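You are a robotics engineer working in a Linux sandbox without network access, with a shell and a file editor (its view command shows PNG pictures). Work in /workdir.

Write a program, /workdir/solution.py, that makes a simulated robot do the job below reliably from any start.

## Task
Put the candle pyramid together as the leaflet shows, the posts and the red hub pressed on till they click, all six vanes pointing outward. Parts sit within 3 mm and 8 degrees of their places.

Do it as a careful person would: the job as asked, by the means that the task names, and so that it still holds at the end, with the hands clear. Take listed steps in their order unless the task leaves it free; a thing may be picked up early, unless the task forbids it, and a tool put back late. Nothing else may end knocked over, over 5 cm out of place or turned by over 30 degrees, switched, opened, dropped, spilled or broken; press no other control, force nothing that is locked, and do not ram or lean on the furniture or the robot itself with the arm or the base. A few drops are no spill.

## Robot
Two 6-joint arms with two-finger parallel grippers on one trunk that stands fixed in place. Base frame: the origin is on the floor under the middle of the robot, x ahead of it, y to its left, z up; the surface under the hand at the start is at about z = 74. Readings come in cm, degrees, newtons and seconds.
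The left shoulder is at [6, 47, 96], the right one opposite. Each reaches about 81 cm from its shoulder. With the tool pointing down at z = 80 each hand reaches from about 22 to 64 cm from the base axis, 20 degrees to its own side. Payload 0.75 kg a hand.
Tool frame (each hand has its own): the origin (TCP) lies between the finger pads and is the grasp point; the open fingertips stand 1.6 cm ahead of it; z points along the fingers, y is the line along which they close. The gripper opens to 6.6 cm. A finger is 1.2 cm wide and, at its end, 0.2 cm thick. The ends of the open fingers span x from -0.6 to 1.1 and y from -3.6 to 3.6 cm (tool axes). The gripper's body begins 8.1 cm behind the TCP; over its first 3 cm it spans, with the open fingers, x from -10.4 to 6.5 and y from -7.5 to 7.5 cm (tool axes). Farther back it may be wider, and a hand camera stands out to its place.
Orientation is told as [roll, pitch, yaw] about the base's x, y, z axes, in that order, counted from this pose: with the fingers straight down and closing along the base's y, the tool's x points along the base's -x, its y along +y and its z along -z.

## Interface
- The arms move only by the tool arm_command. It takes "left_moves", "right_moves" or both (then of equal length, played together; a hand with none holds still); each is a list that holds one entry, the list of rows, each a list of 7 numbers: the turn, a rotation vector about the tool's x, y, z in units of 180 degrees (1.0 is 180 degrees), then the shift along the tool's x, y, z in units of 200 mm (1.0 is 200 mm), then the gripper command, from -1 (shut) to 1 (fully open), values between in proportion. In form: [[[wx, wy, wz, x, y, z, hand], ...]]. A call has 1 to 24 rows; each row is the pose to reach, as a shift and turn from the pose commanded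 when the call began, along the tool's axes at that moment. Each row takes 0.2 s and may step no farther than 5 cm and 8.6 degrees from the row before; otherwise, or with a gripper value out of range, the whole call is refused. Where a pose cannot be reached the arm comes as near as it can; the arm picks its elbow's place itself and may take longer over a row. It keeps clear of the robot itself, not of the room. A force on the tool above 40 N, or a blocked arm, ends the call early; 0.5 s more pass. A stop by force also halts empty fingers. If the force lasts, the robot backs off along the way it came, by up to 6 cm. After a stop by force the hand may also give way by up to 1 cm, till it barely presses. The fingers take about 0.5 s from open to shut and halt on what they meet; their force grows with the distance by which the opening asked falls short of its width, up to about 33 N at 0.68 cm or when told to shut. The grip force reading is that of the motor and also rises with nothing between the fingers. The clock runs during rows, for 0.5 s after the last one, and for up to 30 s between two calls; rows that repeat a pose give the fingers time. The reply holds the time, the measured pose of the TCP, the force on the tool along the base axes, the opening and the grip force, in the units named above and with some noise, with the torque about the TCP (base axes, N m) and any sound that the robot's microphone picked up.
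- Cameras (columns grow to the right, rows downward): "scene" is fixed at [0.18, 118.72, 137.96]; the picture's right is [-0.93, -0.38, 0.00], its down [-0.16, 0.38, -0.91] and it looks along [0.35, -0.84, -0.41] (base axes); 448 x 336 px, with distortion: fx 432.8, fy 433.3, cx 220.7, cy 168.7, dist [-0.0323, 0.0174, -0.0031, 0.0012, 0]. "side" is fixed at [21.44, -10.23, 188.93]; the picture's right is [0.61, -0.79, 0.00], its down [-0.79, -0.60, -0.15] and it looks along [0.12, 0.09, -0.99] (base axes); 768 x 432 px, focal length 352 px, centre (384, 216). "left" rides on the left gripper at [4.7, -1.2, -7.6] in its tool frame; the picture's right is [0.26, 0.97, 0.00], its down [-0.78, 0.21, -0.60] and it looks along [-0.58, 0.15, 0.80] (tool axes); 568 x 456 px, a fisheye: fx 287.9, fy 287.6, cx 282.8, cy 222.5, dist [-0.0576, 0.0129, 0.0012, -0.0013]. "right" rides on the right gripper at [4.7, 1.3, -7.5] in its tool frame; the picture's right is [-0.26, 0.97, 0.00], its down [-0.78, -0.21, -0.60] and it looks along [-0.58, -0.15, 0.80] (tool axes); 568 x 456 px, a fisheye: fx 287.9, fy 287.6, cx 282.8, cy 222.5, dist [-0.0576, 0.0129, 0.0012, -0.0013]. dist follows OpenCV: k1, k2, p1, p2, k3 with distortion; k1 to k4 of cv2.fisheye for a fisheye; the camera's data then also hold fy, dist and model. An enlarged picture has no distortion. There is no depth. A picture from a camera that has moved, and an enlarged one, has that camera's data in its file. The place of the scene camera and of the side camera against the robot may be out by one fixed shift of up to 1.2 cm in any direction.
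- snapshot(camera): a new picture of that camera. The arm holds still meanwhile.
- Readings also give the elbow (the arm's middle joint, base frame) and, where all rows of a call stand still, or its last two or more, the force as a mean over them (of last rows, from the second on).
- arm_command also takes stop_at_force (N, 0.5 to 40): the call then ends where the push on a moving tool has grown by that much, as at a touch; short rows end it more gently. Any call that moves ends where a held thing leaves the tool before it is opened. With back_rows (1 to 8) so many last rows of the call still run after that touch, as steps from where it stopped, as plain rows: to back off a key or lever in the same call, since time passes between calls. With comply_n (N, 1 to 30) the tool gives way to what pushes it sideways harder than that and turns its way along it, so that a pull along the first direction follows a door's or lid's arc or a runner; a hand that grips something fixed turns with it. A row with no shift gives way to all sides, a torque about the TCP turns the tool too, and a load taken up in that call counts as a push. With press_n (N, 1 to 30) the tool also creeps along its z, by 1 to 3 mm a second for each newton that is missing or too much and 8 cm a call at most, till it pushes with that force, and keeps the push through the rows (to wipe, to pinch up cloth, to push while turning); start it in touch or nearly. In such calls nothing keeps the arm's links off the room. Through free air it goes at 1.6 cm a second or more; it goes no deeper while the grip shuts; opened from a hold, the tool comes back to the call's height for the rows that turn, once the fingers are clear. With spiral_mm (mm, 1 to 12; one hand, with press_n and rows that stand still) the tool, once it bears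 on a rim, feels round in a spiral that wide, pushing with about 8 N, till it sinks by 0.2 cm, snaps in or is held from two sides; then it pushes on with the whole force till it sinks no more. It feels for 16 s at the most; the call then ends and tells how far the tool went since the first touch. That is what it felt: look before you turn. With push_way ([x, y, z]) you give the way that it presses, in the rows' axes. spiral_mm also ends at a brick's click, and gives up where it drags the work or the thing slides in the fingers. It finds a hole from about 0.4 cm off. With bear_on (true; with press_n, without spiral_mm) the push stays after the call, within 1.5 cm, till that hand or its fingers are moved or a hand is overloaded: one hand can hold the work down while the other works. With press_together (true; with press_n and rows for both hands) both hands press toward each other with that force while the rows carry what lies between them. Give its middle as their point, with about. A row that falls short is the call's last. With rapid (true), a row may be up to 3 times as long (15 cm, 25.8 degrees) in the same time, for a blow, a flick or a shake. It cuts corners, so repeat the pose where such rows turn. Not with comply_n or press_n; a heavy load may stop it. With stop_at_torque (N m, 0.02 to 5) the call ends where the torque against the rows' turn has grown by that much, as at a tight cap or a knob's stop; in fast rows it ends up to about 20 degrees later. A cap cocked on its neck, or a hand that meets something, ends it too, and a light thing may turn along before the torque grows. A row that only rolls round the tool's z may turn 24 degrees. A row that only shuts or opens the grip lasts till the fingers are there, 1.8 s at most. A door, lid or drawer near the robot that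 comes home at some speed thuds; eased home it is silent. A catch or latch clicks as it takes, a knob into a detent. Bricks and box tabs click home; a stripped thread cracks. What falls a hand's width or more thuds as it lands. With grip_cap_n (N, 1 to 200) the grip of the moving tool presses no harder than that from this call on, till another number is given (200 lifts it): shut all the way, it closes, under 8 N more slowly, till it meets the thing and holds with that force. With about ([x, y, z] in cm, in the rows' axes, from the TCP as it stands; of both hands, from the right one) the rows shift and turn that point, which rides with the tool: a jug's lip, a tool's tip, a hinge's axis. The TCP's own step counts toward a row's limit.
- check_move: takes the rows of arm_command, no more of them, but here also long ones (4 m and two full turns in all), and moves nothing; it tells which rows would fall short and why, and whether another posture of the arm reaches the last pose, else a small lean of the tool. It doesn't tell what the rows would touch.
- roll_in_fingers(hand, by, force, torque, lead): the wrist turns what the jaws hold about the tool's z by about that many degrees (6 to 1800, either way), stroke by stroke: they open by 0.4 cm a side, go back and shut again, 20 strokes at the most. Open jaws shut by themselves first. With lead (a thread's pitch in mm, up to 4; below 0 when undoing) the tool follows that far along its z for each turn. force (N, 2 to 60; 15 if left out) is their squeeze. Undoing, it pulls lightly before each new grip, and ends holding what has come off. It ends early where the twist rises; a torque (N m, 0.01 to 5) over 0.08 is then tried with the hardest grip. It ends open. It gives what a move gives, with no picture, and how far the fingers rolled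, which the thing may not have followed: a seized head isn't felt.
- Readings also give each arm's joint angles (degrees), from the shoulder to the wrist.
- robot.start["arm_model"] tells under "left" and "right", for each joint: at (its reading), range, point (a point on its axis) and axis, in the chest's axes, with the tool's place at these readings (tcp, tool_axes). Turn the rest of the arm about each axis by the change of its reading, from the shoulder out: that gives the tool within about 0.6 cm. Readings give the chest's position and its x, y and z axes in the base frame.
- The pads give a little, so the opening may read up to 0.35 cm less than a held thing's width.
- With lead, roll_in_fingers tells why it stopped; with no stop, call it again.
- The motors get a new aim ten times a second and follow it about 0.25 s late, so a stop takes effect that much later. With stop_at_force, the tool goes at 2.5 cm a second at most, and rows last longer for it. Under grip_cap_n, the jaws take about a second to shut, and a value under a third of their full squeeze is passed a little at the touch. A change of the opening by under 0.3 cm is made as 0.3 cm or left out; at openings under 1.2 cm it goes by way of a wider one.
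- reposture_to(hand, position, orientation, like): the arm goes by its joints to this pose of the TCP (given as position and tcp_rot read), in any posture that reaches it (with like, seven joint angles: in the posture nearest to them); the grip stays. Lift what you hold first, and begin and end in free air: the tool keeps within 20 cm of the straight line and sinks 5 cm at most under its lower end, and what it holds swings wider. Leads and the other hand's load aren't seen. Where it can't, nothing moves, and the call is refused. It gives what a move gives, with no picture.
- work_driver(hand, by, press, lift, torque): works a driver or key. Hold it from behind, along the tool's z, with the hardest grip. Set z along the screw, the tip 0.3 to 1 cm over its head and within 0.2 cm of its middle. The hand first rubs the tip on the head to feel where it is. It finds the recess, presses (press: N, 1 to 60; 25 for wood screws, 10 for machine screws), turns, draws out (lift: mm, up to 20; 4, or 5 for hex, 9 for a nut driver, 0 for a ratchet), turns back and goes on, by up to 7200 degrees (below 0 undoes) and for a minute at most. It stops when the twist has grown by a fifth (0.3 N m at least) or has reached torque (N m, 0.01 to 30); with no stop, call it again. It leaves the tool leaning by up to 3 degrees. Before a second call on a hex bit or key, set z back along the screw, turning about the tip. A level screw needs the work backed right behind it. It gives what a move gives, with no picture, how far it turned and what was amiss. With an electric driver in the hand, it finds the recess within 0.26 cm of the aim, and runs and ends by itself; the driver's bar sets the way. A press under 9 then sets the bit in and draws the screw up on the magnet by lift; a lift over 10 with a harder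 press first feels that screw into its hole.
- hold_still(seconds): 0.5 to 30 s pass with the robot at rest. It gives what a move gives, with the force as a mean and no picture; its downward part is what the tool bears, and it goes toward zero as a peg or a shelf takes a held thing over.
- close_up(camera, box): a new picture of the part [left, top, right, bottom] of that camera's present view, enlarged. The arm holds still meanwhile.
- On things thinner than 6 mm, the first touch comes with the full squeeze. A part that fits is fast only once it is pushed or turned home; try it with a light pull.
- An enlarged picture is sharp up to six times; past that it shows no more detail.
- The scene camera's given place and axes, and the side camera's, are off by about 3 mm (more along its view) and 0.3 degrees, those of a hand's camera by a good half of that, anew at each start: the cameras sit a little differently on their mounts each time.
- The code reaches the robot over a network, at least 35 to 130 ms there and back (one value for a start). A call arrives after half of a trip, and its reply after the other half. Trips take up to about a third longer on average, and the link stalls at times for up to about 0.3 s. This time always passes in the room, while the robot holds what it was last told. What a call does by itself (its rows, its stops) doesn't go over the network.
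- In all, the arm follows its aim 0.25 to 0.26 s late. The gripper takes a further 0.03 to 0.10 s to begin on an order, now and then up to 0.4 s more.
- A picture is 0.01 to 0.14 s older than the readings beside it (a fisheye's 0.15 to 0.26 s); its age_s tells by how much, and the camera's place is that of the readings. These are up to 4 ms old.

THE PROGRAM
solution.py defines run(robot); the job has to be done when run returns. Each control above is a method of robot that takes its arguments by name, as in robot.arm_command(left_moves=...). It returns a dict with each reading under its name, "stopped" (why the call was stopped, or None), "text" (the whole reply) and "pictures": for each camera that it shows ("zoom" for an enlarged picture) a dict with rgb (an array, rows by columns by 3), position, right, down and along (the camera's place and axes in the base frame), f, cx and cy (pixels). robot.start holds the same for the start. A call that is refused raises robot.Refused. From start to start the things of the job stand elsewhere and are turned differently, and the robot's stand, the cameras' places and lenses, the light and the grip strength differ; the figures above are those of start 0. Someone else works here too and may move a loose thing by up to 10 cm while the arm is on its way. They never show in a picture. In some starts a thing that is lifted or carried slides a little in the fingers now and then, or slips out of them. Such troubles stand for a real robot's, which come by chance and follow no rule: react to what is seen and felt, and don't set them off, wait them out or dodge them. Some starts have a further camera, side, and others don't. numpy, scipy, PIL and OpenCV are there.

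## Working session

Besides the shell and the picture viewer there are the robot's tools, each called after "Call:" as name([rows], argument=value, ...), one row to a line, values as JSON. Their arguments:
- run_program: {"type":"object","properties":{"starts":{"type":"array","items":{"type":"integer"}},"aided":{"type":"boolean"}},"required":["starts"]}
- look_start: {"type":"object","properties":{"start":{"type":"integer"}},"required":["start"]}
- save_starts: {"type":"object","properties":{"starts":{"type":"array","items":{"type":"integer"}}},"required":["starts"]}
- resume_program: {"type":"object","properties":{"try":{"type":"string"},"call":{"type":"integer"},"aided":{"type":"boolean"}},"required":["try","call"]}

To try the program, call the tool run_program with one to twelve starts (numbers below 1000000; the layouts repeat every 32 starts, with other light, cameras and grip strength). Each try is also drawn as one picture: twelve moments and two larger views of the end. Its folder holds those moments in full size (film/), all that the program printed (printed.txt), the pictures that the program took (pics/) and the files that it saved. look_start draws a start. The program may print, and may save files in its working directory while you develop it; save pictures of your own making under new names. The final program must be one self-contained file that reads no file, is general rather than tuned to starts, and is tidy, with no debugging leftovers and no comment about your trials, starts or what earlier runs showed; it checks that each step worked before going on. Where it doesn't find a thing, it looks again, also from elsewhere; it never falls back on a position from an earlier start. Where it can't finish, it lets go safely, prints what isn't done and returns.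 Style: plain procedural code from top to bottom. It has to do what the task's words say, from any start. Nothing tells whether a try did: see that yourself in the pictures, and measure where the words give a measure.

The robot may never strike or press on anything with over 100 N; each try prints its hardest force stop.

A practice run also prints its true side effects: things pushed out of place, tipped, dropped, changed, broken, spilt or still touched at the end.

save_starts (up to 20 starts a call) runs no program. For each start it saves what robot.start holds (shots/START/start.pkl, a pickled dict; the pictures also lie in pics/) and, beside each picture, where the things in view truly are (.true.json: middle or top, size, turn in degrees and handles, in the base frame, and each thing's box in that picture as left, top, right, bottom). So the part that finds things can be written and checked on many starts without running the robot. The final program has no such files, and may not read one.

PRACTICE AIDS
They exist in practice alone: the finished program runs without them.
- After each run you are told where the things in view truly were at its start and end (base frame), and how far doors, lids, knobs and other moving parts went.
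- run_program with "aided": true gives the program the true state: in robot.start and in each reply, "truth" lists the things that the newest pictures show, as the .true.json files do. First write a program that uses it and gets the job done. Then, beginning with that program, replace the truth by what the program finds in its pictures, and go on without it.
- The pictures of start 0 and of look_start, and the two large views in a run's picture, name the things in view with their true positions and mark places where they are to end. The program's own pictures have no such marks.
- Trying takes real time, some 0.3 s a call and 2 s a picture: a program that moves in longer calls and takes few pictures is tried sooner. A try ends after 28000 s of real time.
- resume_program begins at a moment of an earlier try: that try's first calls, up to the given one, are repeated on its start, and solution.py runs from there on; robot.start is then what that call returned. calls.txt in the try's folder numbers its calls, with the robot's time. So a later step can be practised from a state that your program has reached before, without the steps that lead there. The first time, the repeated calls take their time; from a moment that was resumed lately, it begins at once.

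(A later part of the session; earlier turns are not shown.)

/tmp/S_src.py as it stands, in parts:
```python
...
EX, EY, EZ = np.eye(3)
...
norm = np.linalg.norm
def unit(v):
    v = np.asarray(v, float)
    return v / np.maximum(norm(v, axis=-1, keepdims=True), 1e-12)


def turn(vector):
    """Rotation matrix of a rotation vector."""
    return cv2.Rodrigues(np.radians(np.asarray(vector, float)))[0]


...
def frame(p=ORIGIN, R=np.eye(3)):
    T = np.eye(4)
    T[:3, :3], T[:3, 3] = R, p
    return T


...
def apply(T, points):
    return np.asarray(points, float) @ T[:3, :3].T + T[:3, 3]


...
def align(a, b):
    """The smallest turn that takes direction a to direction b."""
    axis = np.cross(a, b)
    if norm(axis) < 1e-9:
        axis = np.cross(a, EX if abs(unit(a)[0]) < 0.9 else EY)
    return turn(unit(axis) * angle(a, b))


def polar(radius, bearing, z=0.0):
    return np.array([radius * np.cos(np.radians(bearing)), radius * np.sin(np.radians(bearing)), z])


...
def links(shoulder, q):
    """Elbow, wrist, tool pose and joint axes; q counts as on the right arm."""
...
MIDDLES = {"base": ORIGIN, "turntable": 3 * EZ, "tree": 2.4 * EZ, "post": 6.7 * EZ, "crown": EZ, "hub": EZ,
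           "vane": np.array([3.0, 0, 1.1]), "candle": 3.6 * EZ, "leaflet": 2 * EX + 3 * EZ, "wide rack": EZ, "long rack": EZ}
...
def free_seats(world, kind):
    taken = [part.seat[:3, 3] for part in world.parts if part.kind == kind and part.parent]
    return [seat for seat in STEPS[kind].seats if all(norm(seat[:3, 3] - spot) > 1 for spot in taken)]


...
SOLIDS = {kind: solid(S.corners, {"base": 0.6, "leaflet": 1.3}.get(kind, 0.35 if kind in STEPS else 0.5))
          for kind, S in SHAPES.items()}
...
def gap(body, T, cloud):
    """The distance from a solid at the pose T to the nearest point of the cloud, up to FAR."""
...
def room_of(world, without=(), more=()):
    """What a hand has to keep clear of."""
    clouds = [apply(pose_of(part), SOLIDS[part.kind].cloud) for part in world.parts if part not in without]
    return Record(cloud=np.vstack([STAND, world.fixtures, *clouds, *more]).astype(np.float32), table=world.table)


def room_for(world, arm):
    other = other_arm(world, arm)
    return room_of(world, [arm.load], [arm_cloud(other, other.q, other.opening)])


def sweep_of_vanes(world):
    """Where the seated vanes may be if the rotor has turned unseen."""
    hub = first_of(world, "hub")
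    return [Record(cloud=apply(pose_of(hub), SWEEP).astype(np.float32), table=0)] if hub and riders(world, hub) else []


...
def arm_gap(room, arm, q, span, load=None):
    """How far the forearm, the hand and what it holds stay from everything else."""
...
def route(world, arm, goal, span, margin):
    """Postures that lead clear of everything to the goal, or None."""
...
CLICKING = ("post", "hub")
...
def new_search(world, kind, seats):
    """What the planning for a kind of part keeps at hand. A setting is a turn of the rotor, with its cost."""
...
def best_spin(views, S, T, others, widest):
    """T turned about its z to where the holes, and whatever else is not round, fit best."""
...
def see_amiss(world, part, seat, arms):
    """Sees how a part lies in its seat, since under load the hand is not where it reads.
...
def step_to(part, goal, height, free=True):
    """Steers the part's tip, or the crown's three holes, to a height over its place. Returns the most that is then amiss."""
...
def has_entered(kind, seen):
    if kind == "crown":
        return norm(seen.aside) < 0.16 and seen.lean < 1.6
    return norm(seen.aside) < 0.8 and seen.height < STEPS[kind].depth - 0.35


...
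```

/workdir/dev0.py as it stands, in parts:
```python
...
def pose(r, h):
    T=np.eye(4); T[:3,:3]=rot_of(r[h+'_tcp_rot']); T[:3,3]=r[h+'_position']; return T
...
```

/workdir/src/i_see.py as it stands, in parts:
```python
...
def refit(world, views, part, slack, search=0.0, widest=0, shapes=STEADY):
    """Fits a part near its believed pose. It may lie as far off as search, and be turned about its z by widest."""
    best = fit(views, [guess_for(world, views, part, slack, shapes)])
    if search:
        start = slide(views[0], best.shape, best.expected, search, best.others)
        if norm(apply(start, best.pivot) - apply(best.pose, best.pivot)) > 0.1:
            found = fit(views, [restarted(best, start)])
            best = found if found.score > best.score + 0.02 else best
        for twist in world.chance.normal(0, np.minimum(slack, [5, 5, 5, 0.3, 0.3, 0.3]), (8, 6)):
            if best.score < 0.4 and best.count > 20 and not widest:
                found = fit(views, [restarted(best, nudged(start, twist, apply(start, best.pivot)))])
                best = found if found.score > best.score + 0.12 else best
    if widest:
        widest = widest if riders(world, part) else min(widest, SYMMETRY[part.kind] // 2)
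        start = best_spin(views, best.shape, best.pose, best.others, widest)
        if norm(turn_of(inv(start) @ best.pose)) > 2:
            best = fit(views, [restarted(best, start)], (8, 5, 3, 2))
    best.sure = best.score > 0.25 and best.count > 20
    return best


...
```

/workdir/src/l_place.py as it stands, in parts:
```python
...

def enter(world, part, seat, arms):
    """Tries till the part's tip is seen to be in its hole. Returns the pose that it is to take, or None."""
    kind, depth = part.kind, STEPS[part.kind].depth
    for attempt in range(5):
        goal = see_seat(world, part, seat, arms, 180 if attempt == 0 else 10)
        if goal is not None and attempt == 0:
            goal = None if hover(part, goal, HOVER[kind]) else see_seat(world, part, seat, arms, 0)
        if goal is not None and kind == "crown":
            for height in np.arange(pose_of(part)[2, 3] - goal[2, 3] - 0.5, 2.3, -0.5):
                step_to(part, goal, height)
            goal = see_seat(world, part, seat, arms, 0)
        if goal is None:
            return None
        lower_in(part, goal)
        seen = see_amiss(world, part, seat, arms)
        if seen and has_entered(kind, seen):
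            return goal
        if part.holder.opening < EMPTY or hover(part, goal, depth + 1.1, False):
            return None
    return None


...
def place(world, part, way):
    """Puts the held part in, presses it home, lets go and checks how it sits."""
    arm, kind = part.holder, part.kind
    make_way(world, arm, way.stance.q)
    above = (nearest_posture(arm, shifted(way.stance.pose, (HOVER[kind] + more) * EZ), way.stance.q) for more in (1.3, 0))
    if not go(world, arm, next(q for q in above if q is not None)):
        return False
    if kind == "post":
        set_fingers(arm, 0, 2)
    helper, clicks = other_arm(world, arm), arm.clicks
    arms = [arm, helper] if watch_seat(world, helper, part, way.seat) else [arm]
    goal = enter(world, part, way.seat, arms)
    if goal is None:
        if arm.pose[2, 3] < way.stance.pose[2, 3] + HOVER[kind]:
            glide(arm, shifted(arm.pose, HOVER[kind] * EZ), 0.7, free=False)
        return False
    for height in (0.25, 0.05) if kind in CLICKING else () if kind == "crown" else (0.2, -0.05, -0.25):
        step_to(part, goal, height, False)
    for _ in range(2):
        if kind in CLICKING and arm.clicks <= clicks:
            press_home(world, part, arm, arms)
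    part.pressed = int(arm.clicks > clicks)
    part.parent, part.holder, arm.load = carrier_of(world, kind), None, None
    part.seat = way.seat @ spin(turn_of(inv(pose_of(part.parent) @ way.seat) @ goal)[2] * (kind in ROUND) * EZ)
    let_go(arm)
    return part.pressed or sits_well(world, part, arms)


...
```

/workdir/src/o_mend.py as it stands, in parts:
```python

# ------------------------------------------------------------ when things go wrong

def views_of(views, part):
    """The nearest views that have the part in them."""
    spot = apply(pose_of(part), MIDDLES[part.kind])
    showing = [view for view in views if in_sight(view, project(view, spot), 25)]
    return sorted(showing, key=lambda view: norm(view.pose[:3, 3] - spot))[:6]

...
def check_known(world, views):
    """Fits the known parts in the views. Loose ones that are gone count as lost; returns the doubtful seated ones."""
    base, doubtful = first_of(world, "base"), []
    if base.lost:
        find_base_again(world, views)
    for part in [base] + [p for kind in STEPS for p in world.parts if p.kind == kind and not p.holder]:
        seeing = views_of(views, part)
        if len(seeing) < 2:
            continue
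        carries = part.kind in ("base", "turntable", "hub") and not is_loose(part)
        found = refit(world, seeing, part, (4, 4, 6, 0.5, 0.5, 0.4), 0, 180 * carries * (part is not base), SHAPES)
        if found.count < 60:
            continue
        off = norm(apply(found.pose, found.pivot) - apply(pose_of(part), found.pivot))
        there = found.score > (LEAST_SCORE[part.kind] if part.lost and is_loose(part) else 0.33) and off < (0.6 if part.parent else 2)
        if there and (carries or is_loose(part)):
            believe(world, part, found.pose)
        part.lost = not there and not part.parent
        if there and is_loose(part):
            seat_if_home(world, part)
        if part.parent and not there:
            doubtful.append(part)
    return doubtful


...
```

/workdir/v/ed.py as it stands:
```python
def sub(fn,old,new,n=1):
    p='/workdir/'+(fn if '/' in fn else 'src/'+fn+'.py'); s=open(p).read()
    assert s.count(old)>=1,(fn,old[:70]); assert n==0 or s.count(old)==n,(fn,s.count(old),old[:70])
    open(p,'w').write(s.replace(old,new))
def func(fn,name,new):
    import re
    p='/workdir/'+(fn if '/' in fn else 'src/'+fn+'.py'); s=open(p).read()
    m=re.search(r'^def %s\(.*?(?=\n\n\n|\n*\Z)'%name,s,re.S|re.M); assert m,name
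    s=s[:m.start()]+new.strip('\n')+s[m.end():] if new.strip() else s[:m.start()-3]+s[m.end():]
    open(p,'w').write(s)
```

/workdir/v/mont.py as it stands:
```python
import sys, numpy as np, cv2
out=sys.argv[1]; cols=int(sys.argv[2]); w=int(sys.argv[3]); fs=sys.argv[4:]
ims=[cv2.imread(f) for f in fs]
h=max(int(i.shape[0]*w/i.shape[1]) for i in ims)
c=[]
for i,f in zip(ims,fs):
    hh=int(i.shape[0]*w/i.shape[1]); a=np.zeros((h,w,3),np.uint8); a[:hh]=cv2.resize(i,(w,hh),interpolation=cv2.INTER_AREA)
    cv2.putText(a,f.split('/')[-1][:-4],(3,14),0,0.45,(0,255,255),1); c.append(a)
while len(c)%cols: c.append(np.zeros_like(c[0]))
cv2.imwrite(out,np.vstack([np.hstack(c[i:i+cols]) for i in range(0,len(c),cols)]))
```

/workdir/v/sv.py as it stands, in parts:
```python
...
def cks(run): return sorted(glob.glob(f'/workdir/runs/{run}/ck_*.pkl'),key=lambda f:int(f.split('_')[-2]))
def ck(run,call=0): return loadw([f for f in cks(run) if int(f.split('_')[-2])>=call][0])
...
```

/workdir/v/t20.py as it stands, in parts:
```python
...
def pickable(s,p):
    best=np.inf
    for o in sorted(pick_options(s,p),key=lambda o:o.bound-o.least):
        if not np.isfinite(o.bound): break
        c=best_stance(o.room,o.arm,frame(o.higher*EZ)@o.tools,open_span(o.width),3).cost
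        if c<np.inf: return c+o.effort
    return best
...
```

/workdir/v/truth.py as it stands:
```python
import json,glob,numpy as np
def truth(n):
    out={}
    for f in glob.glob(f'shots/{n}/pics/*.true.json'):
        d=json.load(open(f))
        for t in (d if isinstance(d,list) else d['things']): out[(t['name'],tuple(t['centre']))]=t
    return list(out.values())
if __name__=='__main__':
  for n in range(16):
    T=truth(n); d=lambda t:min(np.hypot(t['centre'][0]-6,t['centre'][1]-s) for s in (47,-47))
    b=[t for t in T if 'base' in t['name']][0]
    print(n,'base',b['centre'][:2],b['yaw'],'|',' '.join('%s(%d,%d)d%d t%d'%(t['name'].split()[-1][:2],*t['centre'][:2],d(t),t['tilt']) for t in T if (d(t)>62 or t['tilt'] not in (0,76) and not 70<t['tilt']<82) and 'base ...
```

View /workdir/v/a.png

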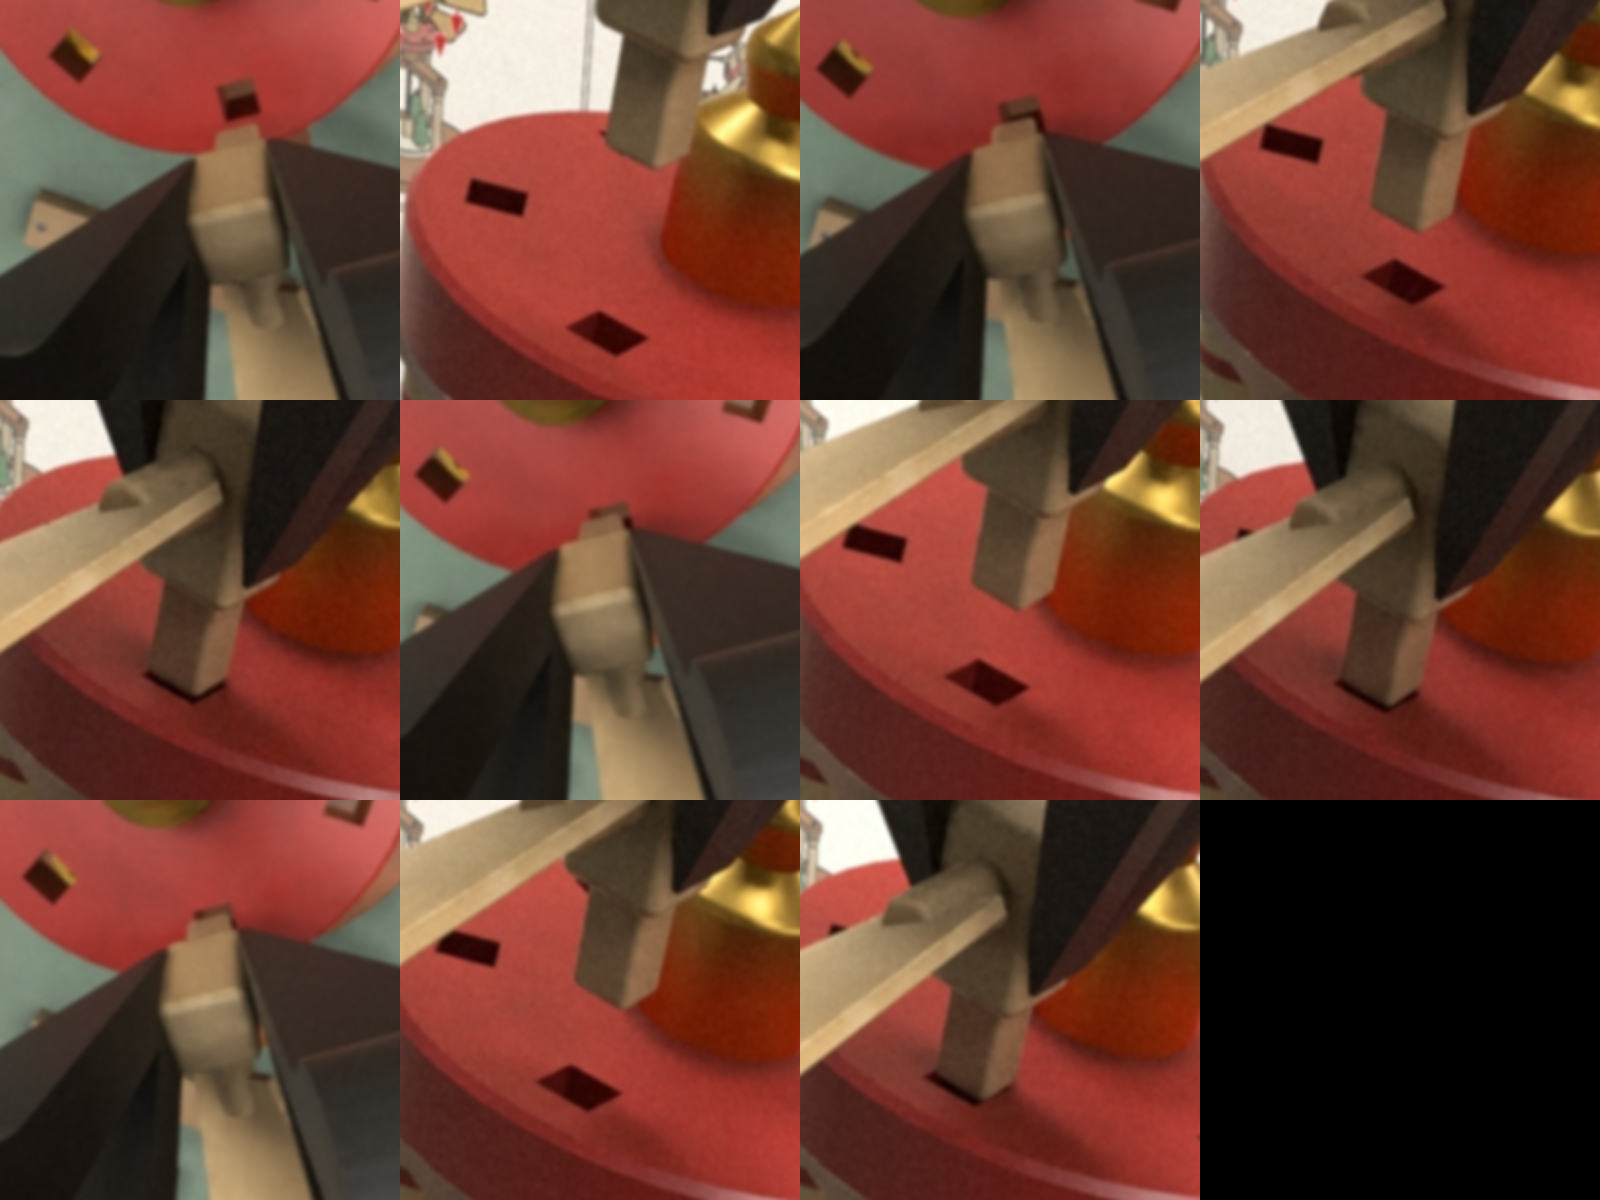

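```bash
cd /workdir; cat > /tmp/t.py <<'E'
import glob,re,collections,numpy as np
D=collections.defaultdict(list)
for f in sorted(glob.glob('runs/039_*/log.txt')+glob.glob('runs/040_*/log.txt')):
    seq=[]
    for l in open(f):
        if 'next_way' in l: seq=[]
        m=re.search(r'amiss (\w+) .* h (-?\d+) lean ([\d.]+)',l)
        if m: seq.append(int(m[2]))
        elif 'amiss NOT' in l: seq.append(None)
        m=re.search(r'\] place (\w+) (\w+)',l)
        if m: D[m[1]].append((f[5:16],l.split()[0],m[2],seq))
for k in ('vane','tree','candle','turntable'):
    ok=[s for s in D[k] if len(s[3])==2 and s[2]!='False']
    print(k,len(D[k]),'first time',len(ok),np.percentile([s[3][0] for s in ok if s[3][0] is not None],[0,5,25,50,75,95,100]),np.percentile([s[3][1] for s in ok if s[3][1] is not None],[0,5,50,95,100]))
    for s in D[k]:
        if s not in ok and not (s[0]=='039_start25' and k=='tree'): print('   ',*s)
E
python3 /tmp/t.py
```

```text
vane 134 first time 112 [11.   30.1  47.   58.5  64.   71.45 84.  ] [-5. -1.  3.  9. 21.]
    039_start16 [661 True [111, 38, -1]
    039_start18 [617 False [125, 67, 27, 28, 28, 0, -1, -9, -20, -12, -14, -18, -18, -15]
    039_start19 [446 True [91, 61, 11]
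    039_start20 [509 True [128, 65, 6]
    039_start23 [697 True [116, 141, 51, 4]
    039_start23 [745 False []
    039_start25 [536 True [116, 62, 7]
    039_start25 [648 True [123, 63, 0]
    039_start26 [465 True [124, 59, 12]
    039_start27 [604 True [115, 53, 1]
    040_start29 [678 True [125, 75, 1]
    040_start31 [531 True [119, 34, 7]
    040_start31 [602 True [118, 5, -4]
    040_start35 [536 True [126, 53, 4]
    040_start50 [512 False []
    040_start50 [518 False []
    040_start53 [531 True [122, 122, 52, 4]
    040_start54 [475 False [95, 95, 81, None, None, -117]
    040_start54 [540 True [128, 62, 4]
    040_start54 [703 True [130, 49, 4]
    040_start56 [573 True [123, 124, 68, 2]
    040_start56 [620 False [66, 44, 43, 43]
tree 100 first time 69 [ 1.  15.4 35.  41.  47.  51.  54. ] [-6.  -1.6  0.   3.   5. ]
    039_start17 [265 True [93, 54, 3]
    039_start23 [297 True [78, 17, 0]
    040_start41 [179 False []
    040_start58 [998 False [112, 112, 106, 102]
candle 48 first time 42 [23.   36.05 49.25 62.   72.25 86.85 93.  ] [-23.   -17.85  -7.     6.    20.  ]
    039_start16 [753 True [70, 35, 9]
    039_start19 [786 False [126, 124, 122, 118, 123]
    039_start22 [723 True [119, 120, 57, 0]
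    039_start26 [859 True [85, 40, 4]
    040_start29 [793 True [112, 24, -7]
    040_start58 [879 True [107, 19, -21, None, -33, None, 2, None, None, 105, None, 39, -75]
turntable 24 first time 21 [53. 58. 67. 78. 88. 92. 93.] [0. 0. 0. 2. 2.]
    039_start18 [114 True [132, 81, 1]
    040_start56 [130 True [132, 132, 133, 69, 0]
    040_start57 [109 True [131, 69, 1]
```

```bash
cd /workdir; W=170 v/L 040_start53 745 800 | grep -v " fit \(tree\|post\|candle\)"; cd runs/040_start53; ls d*vane* | tail -60 | head -0; grep "fit vane" log.txt | awk -F'[][ ]' '$2>=780 && $2<=790' | awk '{print $3}'
```

```text
[748 1281s]   d166 amiss vane 0.61/319 0.74/53 [ 3. 24.] h 36 lean 2.3
[754 1289s]   d167 amiss vane 0.59/311 0.81/159 [15. 38.] h 2 lean 2.2
[754 1289s] sits_well vane True (2s)
[754 1289s] place vane True open [2.49, 6.58] clicks 4 (72s)
[754 1289s] next_way == vane cost 19.9 pick by -120 right tilt 41 w1.9/1.1 at [65. -6.] (2s)
[757 1298s]   d168 fit hub r 0.62 n339 turn [-0.3  0.4  0.7] shift [-0.01 -0.    0.04] 0.4s
[759 1301s]   d169 fit hub r 0.62 n596 turn [-0.2  0.5  0.1] shift [ 0.01 -0.02  0.06] 0.4s
[761 1304s]   settle [-9.  9.  8.] [-1. -1.  2.] -> [-3.  8.  0.] [-8. -7. -2.]
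[765 1313s]   d170 fit hub r 0.64 n342 turn [ 0.2 -0.1  5.1] shift [-0.04  0.06  0.07] 0.3s
[765 1313s] swing hub -120 True (42s)
[765 1313s] next_way == vane cost 19.0 pick by -60 right tilt 41 w1.9/1.1 at [65. -6.] (2s)
[767 1319s]   d171 fit hub r 0.63 n321 turn [-0.4  0.1 -0.6] shift [ 0.04 -0.09  0.05] 0.4s
[769 1322s]   d172 fit hub r 0.63 n639 turn [-0.2  0.3  0.2] shift [0.01 0.03 0.03] 0.2s
[770 1324s]   settle [4. 3. 2.] [-1. -2.  3.] -> [4. 3. 2.] [-1. -2.  3.]
[774 1333s]   d173 fit hub r 0.66 n335 turn [ 0.1 -0.1  3.8] shift [-0.05  0.06  0.04] 0.2s
[774 1333s] swing hub -60 True (39s)
[774 1333s] next_way == vane cost 16.3 pick by 0 right tilt 41 w1.9/1.1 at [65. -6.] (1s)
[780 1346s]   d174 fit vane r 0.87 n218 turn [-0.1 -0.9 -0.1] shift [ 0.01 -0.11  0.03] 0.0s
[782 1347s]   d175 fit vane r 0.86 n345 turn [ 0.1 -0.2 -0. ] shift [ 0.01  0.01 -0.01] 0.1s
[786 1353s]   settle [-17.   9. -25.] [-6. -5.  4.] -> [-15.   2. -24.] [4. 2. 0.]
[787 1355s]     shut 200 0.0 26.2
[789 1359s] pick vane False open [2.49, 1.71] clicks 4 (32s)
[797 1380s]   d176 fit base r 0.73 n876 turn [-0.3 -0.2  0.1] shift [ 0.09 -0.09  0.03] 0.3s
[797 1380s]   d179 fit crown r 0.78 n677 turn [-0.4 -0.2  0.1] shift [-0.09  0.11  0.04] 0.2s
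[797 1380s]   d180 fit hub r 0.60 n971 turn [ 0.   0.9 -0.1] shift [-0.08  0.04  0.01] 2.9s
[797 1380s]   d181 fit vane r 0.65 n769 turn [-0.8  1.3 -2. ] shift [1.74 1.41 0.22] 0.4s
[797 1380s]   d182 fit vane r 0.71 n397 turn [ 1.9  2.  -0.3] shift [ 0.08 -0.03 -0.05] 0.2s
[797 1380s]   d183 fit vane r 0.77 n94 turn [-0.9  2.4  0.1] shift [ 0.1   0.01 -0.05] 0.1s
[797 1380s]   d183 amiss NOT SEEN tree 
[799 1389s]   d184 amiss tree 0.73/405 0.76/97 [-3. 19.] h 3 lean 1.0
[799 1389s] sits_well tree True (12s)
[799 1389s] take_stock True views 4  (2s)
[799 1389s] look_for_lost parts 25 (50s)
[799 1389s] next_way == vane NO WAY (0s)
d174
d175
```

```bash
cd /workdir/runs/040_start53; python3 /workdir/v/mont.py /workdir/v/a.png 3 520 d174* d175* d181*
```

```text
(no output)
```

View /workdir/v/a.png

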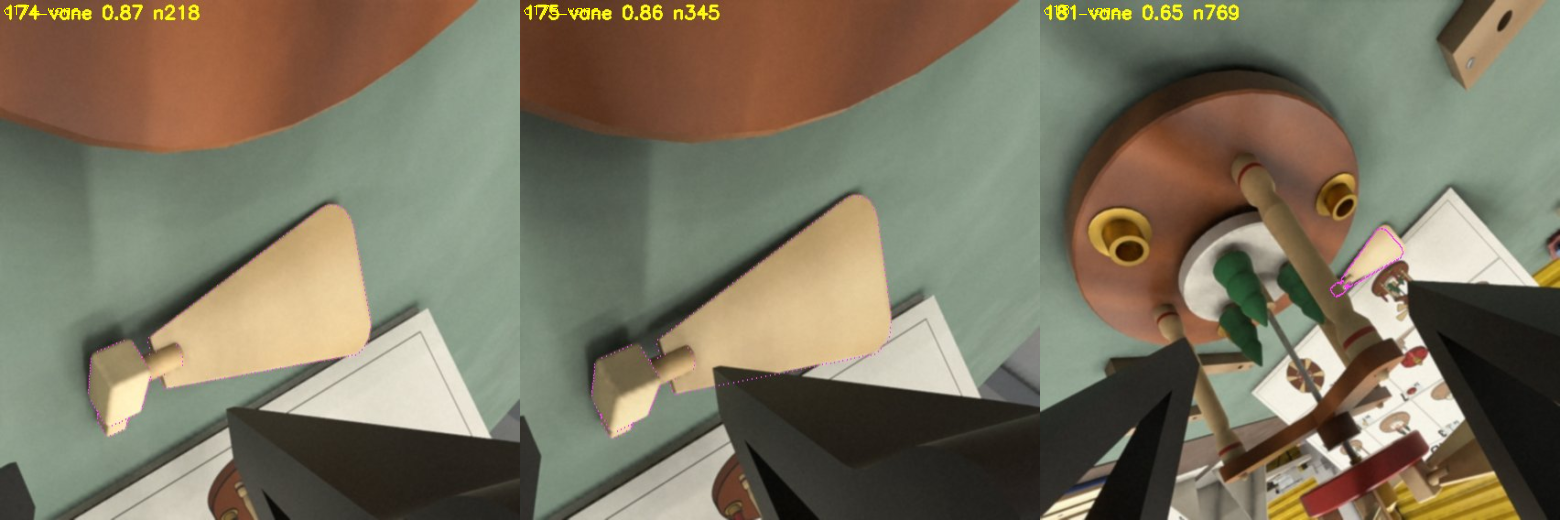

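```bash
cd /workdir; cat > /tmp/e.py <<'E'
from ed import *
sub('i_see','start = best_spin(views, best.shape, best.pose, best.others, widest)','start = best_spin(views, best.shape, best.pose if search else best.expected, best.others, widest)')
sub('o_mend','''        if part.parent and not there:
''','''        if part.parent and not there and part.kind in EXPOSED:
''')
sub('o_mend','''when things go wrong

''','''when things go wrong

# The seated parts that a passing hand could knock out.
EXPOSED = ("vane", "candle")


''')
sub('l_place','''    """Tries till the part's tip is seen to be in its hole. Returns the pose that it is to take, or None."""''','''    """Tries till the part is seen to be in its hole. Returns the pose that it is to take, or None."""''')
sub('l_place','''        if seen and has_entered(kind, seen):
            return goal
''','''        if seen and has_entered(kind, seen) and (kind == "crown" or sink(world, part, seat, goal, arms)):
            return goal
''')
sub('l_place','''def enter(world''','''def sink(world, part, seat, goal, arms):
    """Takes a part that has entered down to its seat. Returns False if it is seen to be stuck on the way."""
    for height in (0.25, 0.05) if part.kind in CLICKING else (0.2, -0.05, -0.25):
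        step_to(part, goal, height, False)
    seen = part.kind not in CLICKING and see_amiss(world, part, seat, arms)
    return not seen or seen.height < 0.33


def enter(world''')
sub('l_place','''    for height in (0.25, 0.05) if kind in CLICKING else () if kind == "crown" else (0.2, -0.05, -0.25):
        step_to(part, goal, height, False)
''','')
E
./py /tmp/e.py; cat > /tmp/t.py <<'E'
from sv import *
for call,goal in ((918,[63.78,23.95,126.36,56.39,-33.92,149.98]),(891,[52.64,9.83,84.28,-9.5,88.84,-69.51])):
    W=ck('040_start54',call); a=W.arms['right']; goal=np.array(goal)
    print(a.q,a.pose[:3,3],a.pose[:3,2],W.arms['left'].pose[:3,3])
    for q in (a.q,goal): print([round(arm_gap(r,a,q,6.6),2) for r in [room_for(W,a),*sweep_of_vanes(W)]], links(a.shoulder,q)[2][:3,3])
    for g in (goal,a.rest):
        t=time.time(); print([route(W,a,g,6.6,m) is not None for m in (2,1.3,.7)],time.time()-t)
E
./py /tmp/t.py
```

```text
[ 28.62  11.03 135.03 -65.84 -25.84  41.41] [ 38.5  -20.21  86.47] [ 0.38  0.66 -0.65] [ 28.03  49.28 107.  ]
[np.float32(2.5), 2.5] [ 38.5  -20.21  86.47]
[np.float32(0.42), np.float32(0.33)] [34.71 -9.78 83.58]
[False, False, False] 9.00376558303833
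[True, True, True] 0.29634714126586914
[ 53.02  21.72 112.14  11.2   46.71 -99.29] [ 26.77 -14.74  81.08] [-0.11  0.08 -0.99] [33.15 66.45 93.48]
[np.float32(2.32), np.float32(-0.15)] [ 26.77 -14.74  81.08]
[2.5, 2.5] [ 32.86 -17.29 102.69]
[False, False, False] 0.484180212020874
[False, False, False] 0.7445719242095947
```

```bash
cd /workdir; cat v/t20.py; cat v/t22.py | head -12; ./py v/t20.py 60 | tail -12
```

```text
# can loose trees be picked wherever they stand?
from sv import *
def pickable(s,p):
    best=np.inf
    for o in sorted(pick_options(s,p),key=lambda o:o.bound-o.least):
        if not np.isfinite(o.bound): break
        c=best_stance(o.room,o.arm,frame(o.higher*EZ)@o.tools,open_span(o.width),3).cost
        if c<np.inf: return c+o.effort
    return best
if __name__=='__main__':
  ims=[]
  for n in map(int,sys.argv[1:]):
    W=ck(f'031_start{n}'); rng=np.random.default_rng(n); base=W.parts[0]; t=first_of(W,'turntable'); trees=[p for p in W.parts if p.kind=='tree']
    start=room_of(W,trees).cloud; t.parent,t.seat=base,STEPS['turntable'].seats[0]; W.parts=[p for p in W.parts if p not in trees[1:]]; p=trees[0]; T0=time.time()
    s=new_search(W,'tree',free_seats(W,'tree')); res=[]
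    while len(res)<60:
        T=frame([rng.uniform(W.mat[0][0]+1.5,min(W.mat[0][0]+38,65)),rng.uniform(base.pose[1,3]-3,W.mat[1][1]-3),W.table+1])
        if gap(SOLIDS['tree'],T,start)<0.4: continue
        p.pose=T; res.append((*T[:2,3],pickable(s,p)))
    res=np.array(res); print(n,'mat',W.mat[0],'base',base.pose[:2,3].round(),'posts',[q.pose[:2,3].round() for q in W.parts if q.kind=='post'][1],'fail',res[np.isinf(res[:,2]),:2].round().tolist(),'%.0fs'%(time.time()-T0),flush=True)
# can loose vanes be picked wherever they lie?
from sv import *
from t20 import pickable
seen={}
for r in sorted(glob.glob('runs/03[12]_start*')):
    n=int(r.split('start')[1])%32
    if cks(r[5:]): seen[n]=r[5:]
if __name__=='__main__':
  rows=[]
  for n,r in sorted(seen.items()):
    W=ck(r); sh=W.arms['right'].shoulder
    print(n,'mat',W.mat[0].round(),'leaf',first_of(W,'leaflet').pose[:2,3].round(),[(int(norm(apply(p.pose,MIDDLES['vane'])[:2]-sh[:2])),round(float(p.pose[2,2]),1)) for p in W.parts if p.kind=='vane'])Traceback (most recent call last):
  File "/workdir/v/t20.py", line 13, in <module>
    W=ck(f'031_start{n}'); rng=np.random.default_rng(n); base=W.parts[0]; t=first_of(W,'turntable'); trees=[p for p in W.parts if p.kind=='tree']
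  File "/workdir/v/sv.py", line 29, in ck
    def ck(run,call=0): return loadw([f for f in cks(run) if int(f.split('_')[-2])>=call][0])
                                     ~~~~~~~~~~~~~~~~~~~~~~~~~~~~~~~~~~~~~~~~~~~~~~~~~~~~^^^
IndexError: list index out of range
```

```bash
cd /workdir; cat > v/t27.py <<'E'
# can dropped parts be picked where they come to lie?
from sv import *
from t20 import pickable
from multiprocessing import Pool
def lying(kind,rng):
    if kind=='vane': return align(unit([(0.07,-0.96,0.26),(0.15,-0.99,0.01),(-0.03,-0.54,0.84)][rng.integers(3)]),EZ)
    return turn({'tree':104.5,'post':90,'candle':90,'turntable':107,'hub':143}[kind]*EY)
def scene(run,kind):
    Ws=[w for w in map(loadw,cks(run)) if any(p.holder and p.kind==kind for p in w.parts)]
    W=Ws[len(Ws)//2]; p=[p for p in W.parts if p.holder][0]; p.holder.load=None; p.holder=None; p.pose=np.eye(4); return W,p
def cases(run,kind,count):
    W,p=scene(run,kind); rng=np.random.default_rng(int(run[-2:])); start=room_of(W,[p]); base=W.parts[0].pose; k=0
    while k<count:
        r=rng.uniform(5,24); m=base[:3,3]+polar(r,rng.uniform(0,360))
        T=frame([*m[:2],0],turn(rng.uniform(0,360)*EZ)@lying(kind,rng))@frame(-MIDDLES[kind]); on=r<10.5
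        T[2,3]+=W.table+0.06+2.4*on-apply(T,SOLIDS[kind].corners)[:,2].min()
        if gap(SOLIDS[kind],T,start.cloud)<0.03 or m[0]<W.mat[0][0] or r<11 and not on: continue
        p.pose=T; k+=1; yield W,p,m,on
def job(a):
    run,kind=a; res=[]; s=None
    for W,p,m,on in cases(run,kind,int(sys.argv[1])):
        p.lost=False; s=new_search(W,kind,free_seats(W,kind)) if s is None else s
        res.append((int(run[-2:]),on,*m[:2],min(norm(m[:2]-a.shoulder[:2]) for a in W.arms.values()),pickable(s,p)))
    return res
if __name__=='__main__':
    runs=['040_start%d'%k for k in (29,30,31,35,50,56,57,58)]
    for kind in sys.argv[2:]:
        t=time.time(); res=np.array(sum(Pool(8).map(job,[(r,kind) for r in runs]),[])); bad=np.isinf(res[:,-1]); out=[]
        for name,s in [('on base',res[:,1]==1)]+[('%d-%d'%(lo,hi),(res[:,1]==0)&(res[:,4]>=lo)&(res[:,4]<hi)) for lo,hi in ((0,58),(58,64),(64,68),(68,72),(72,76),(76,99))]: out.append('%s %d/%d'%(name,bad[s].sum(),s.sum()))
        print(kind,' | '.join(out),'%.0fs'%(time.time()-t),flush=True)
E
./py v/t27.py 40 tree post candle vane
```

```text
tree on base 8/79 | 0-58 8/155 | 58-64 2/27 | 64-68 2/18 | 68-72 8/21 | 72-76 16/17 | 76-99 3/3 112s
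post on base 0/54 | 0-58 1/173 | 58-64 1/36 | 64-68 1/17 | 68-72 4/22 | 72-76 10/14 | 76-99 4/4 174s
candle on base 10/49 | 0-58 3/174 | 58-64 1/31 | 64-68 2/16 | 68-72 8/23 | 72-76 15/18 | 76-99 9/9 241s
vane on base 1/46 | 0-58 1/173 | 58-64 1/26 | 64-68 2/15 | 68-72 3/28 | 72-76 9/21 | 76-99 9/11 28s
```

```bash
cd /workdir; wc -l src/*.py; ls v; ls runs | tail -15; ls /tmp/bak
```

```text
    35 src/a2_paint.py
   152 src/a_geom.py
   148 src/b_shape.py
   166 src/c_fit.py
   125 src/d_parts.py
   274 src/e_move.py
    45 src/f_calib.py
   162 src/g_room.py
   151 src/h2_ways.py
   124 src/h_plan.py
   174 src/i2_find.py
   115 src/i_see.py
    83 src/j_act.py
   113 src/k_do.py
   256 src/l_place.py
   156 src/n_survey.py
   134 src/o_mend.py
   110 src/p_job.py
  2523 total
L
a.png
b.png
basefits.pkl
cal.pkl
cal0.py
cal2.pkl
cands.pkl
cands2.pkl
carve.py
col.py
d6.py
dev.py
devlog.py
dump.py
ed.py
exp6.py
exp7.py
exp8.py
fitbase.py
fr.py
fr2.py
fr3.py
kin1.py
kin2.py
kindata.pkl
l1
l3
log1.pkl
log2_418.pkl
log2_463.pkl
log2_525.pkl
log3.pkl
log4_3564.pkl
log4_3775.pkl
log5.pkl
log6.pkl
log7.pkl
m1.py
mont.py
names.py
parts.py
run10.py
run11.py
run12.py
run13.py
run14.py
run8.py
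run9.py
scenes.png
seq.sh
sum.sh
sv.py
t1.py
t10.py
t11.py
t12.py
t13.py
t14.py
t15.py
t16.py
t17.py
t18.py
t19.py
t2.py
t20.py
t21.py
t22.py
t23.py
t24.py
t25.py
t26.py
t27.py
t3.py
t4.py
t5.py
t6.py
t7.py
t8.py
t9.py
truth.py
w0.py
x1.py
x2.py
039_start25
039_start26
039_start27
040_start28
040_start29
040_start30
040_start31
040_start35
040_start41
040_start50
040_start53
040_start54
040_start56
040_start57
040_start58
src_0017.tgz
src_0215.tgz
src_0400.tgz
src_0405.tgz
src_0620.tgz
src_0740.tgz
```

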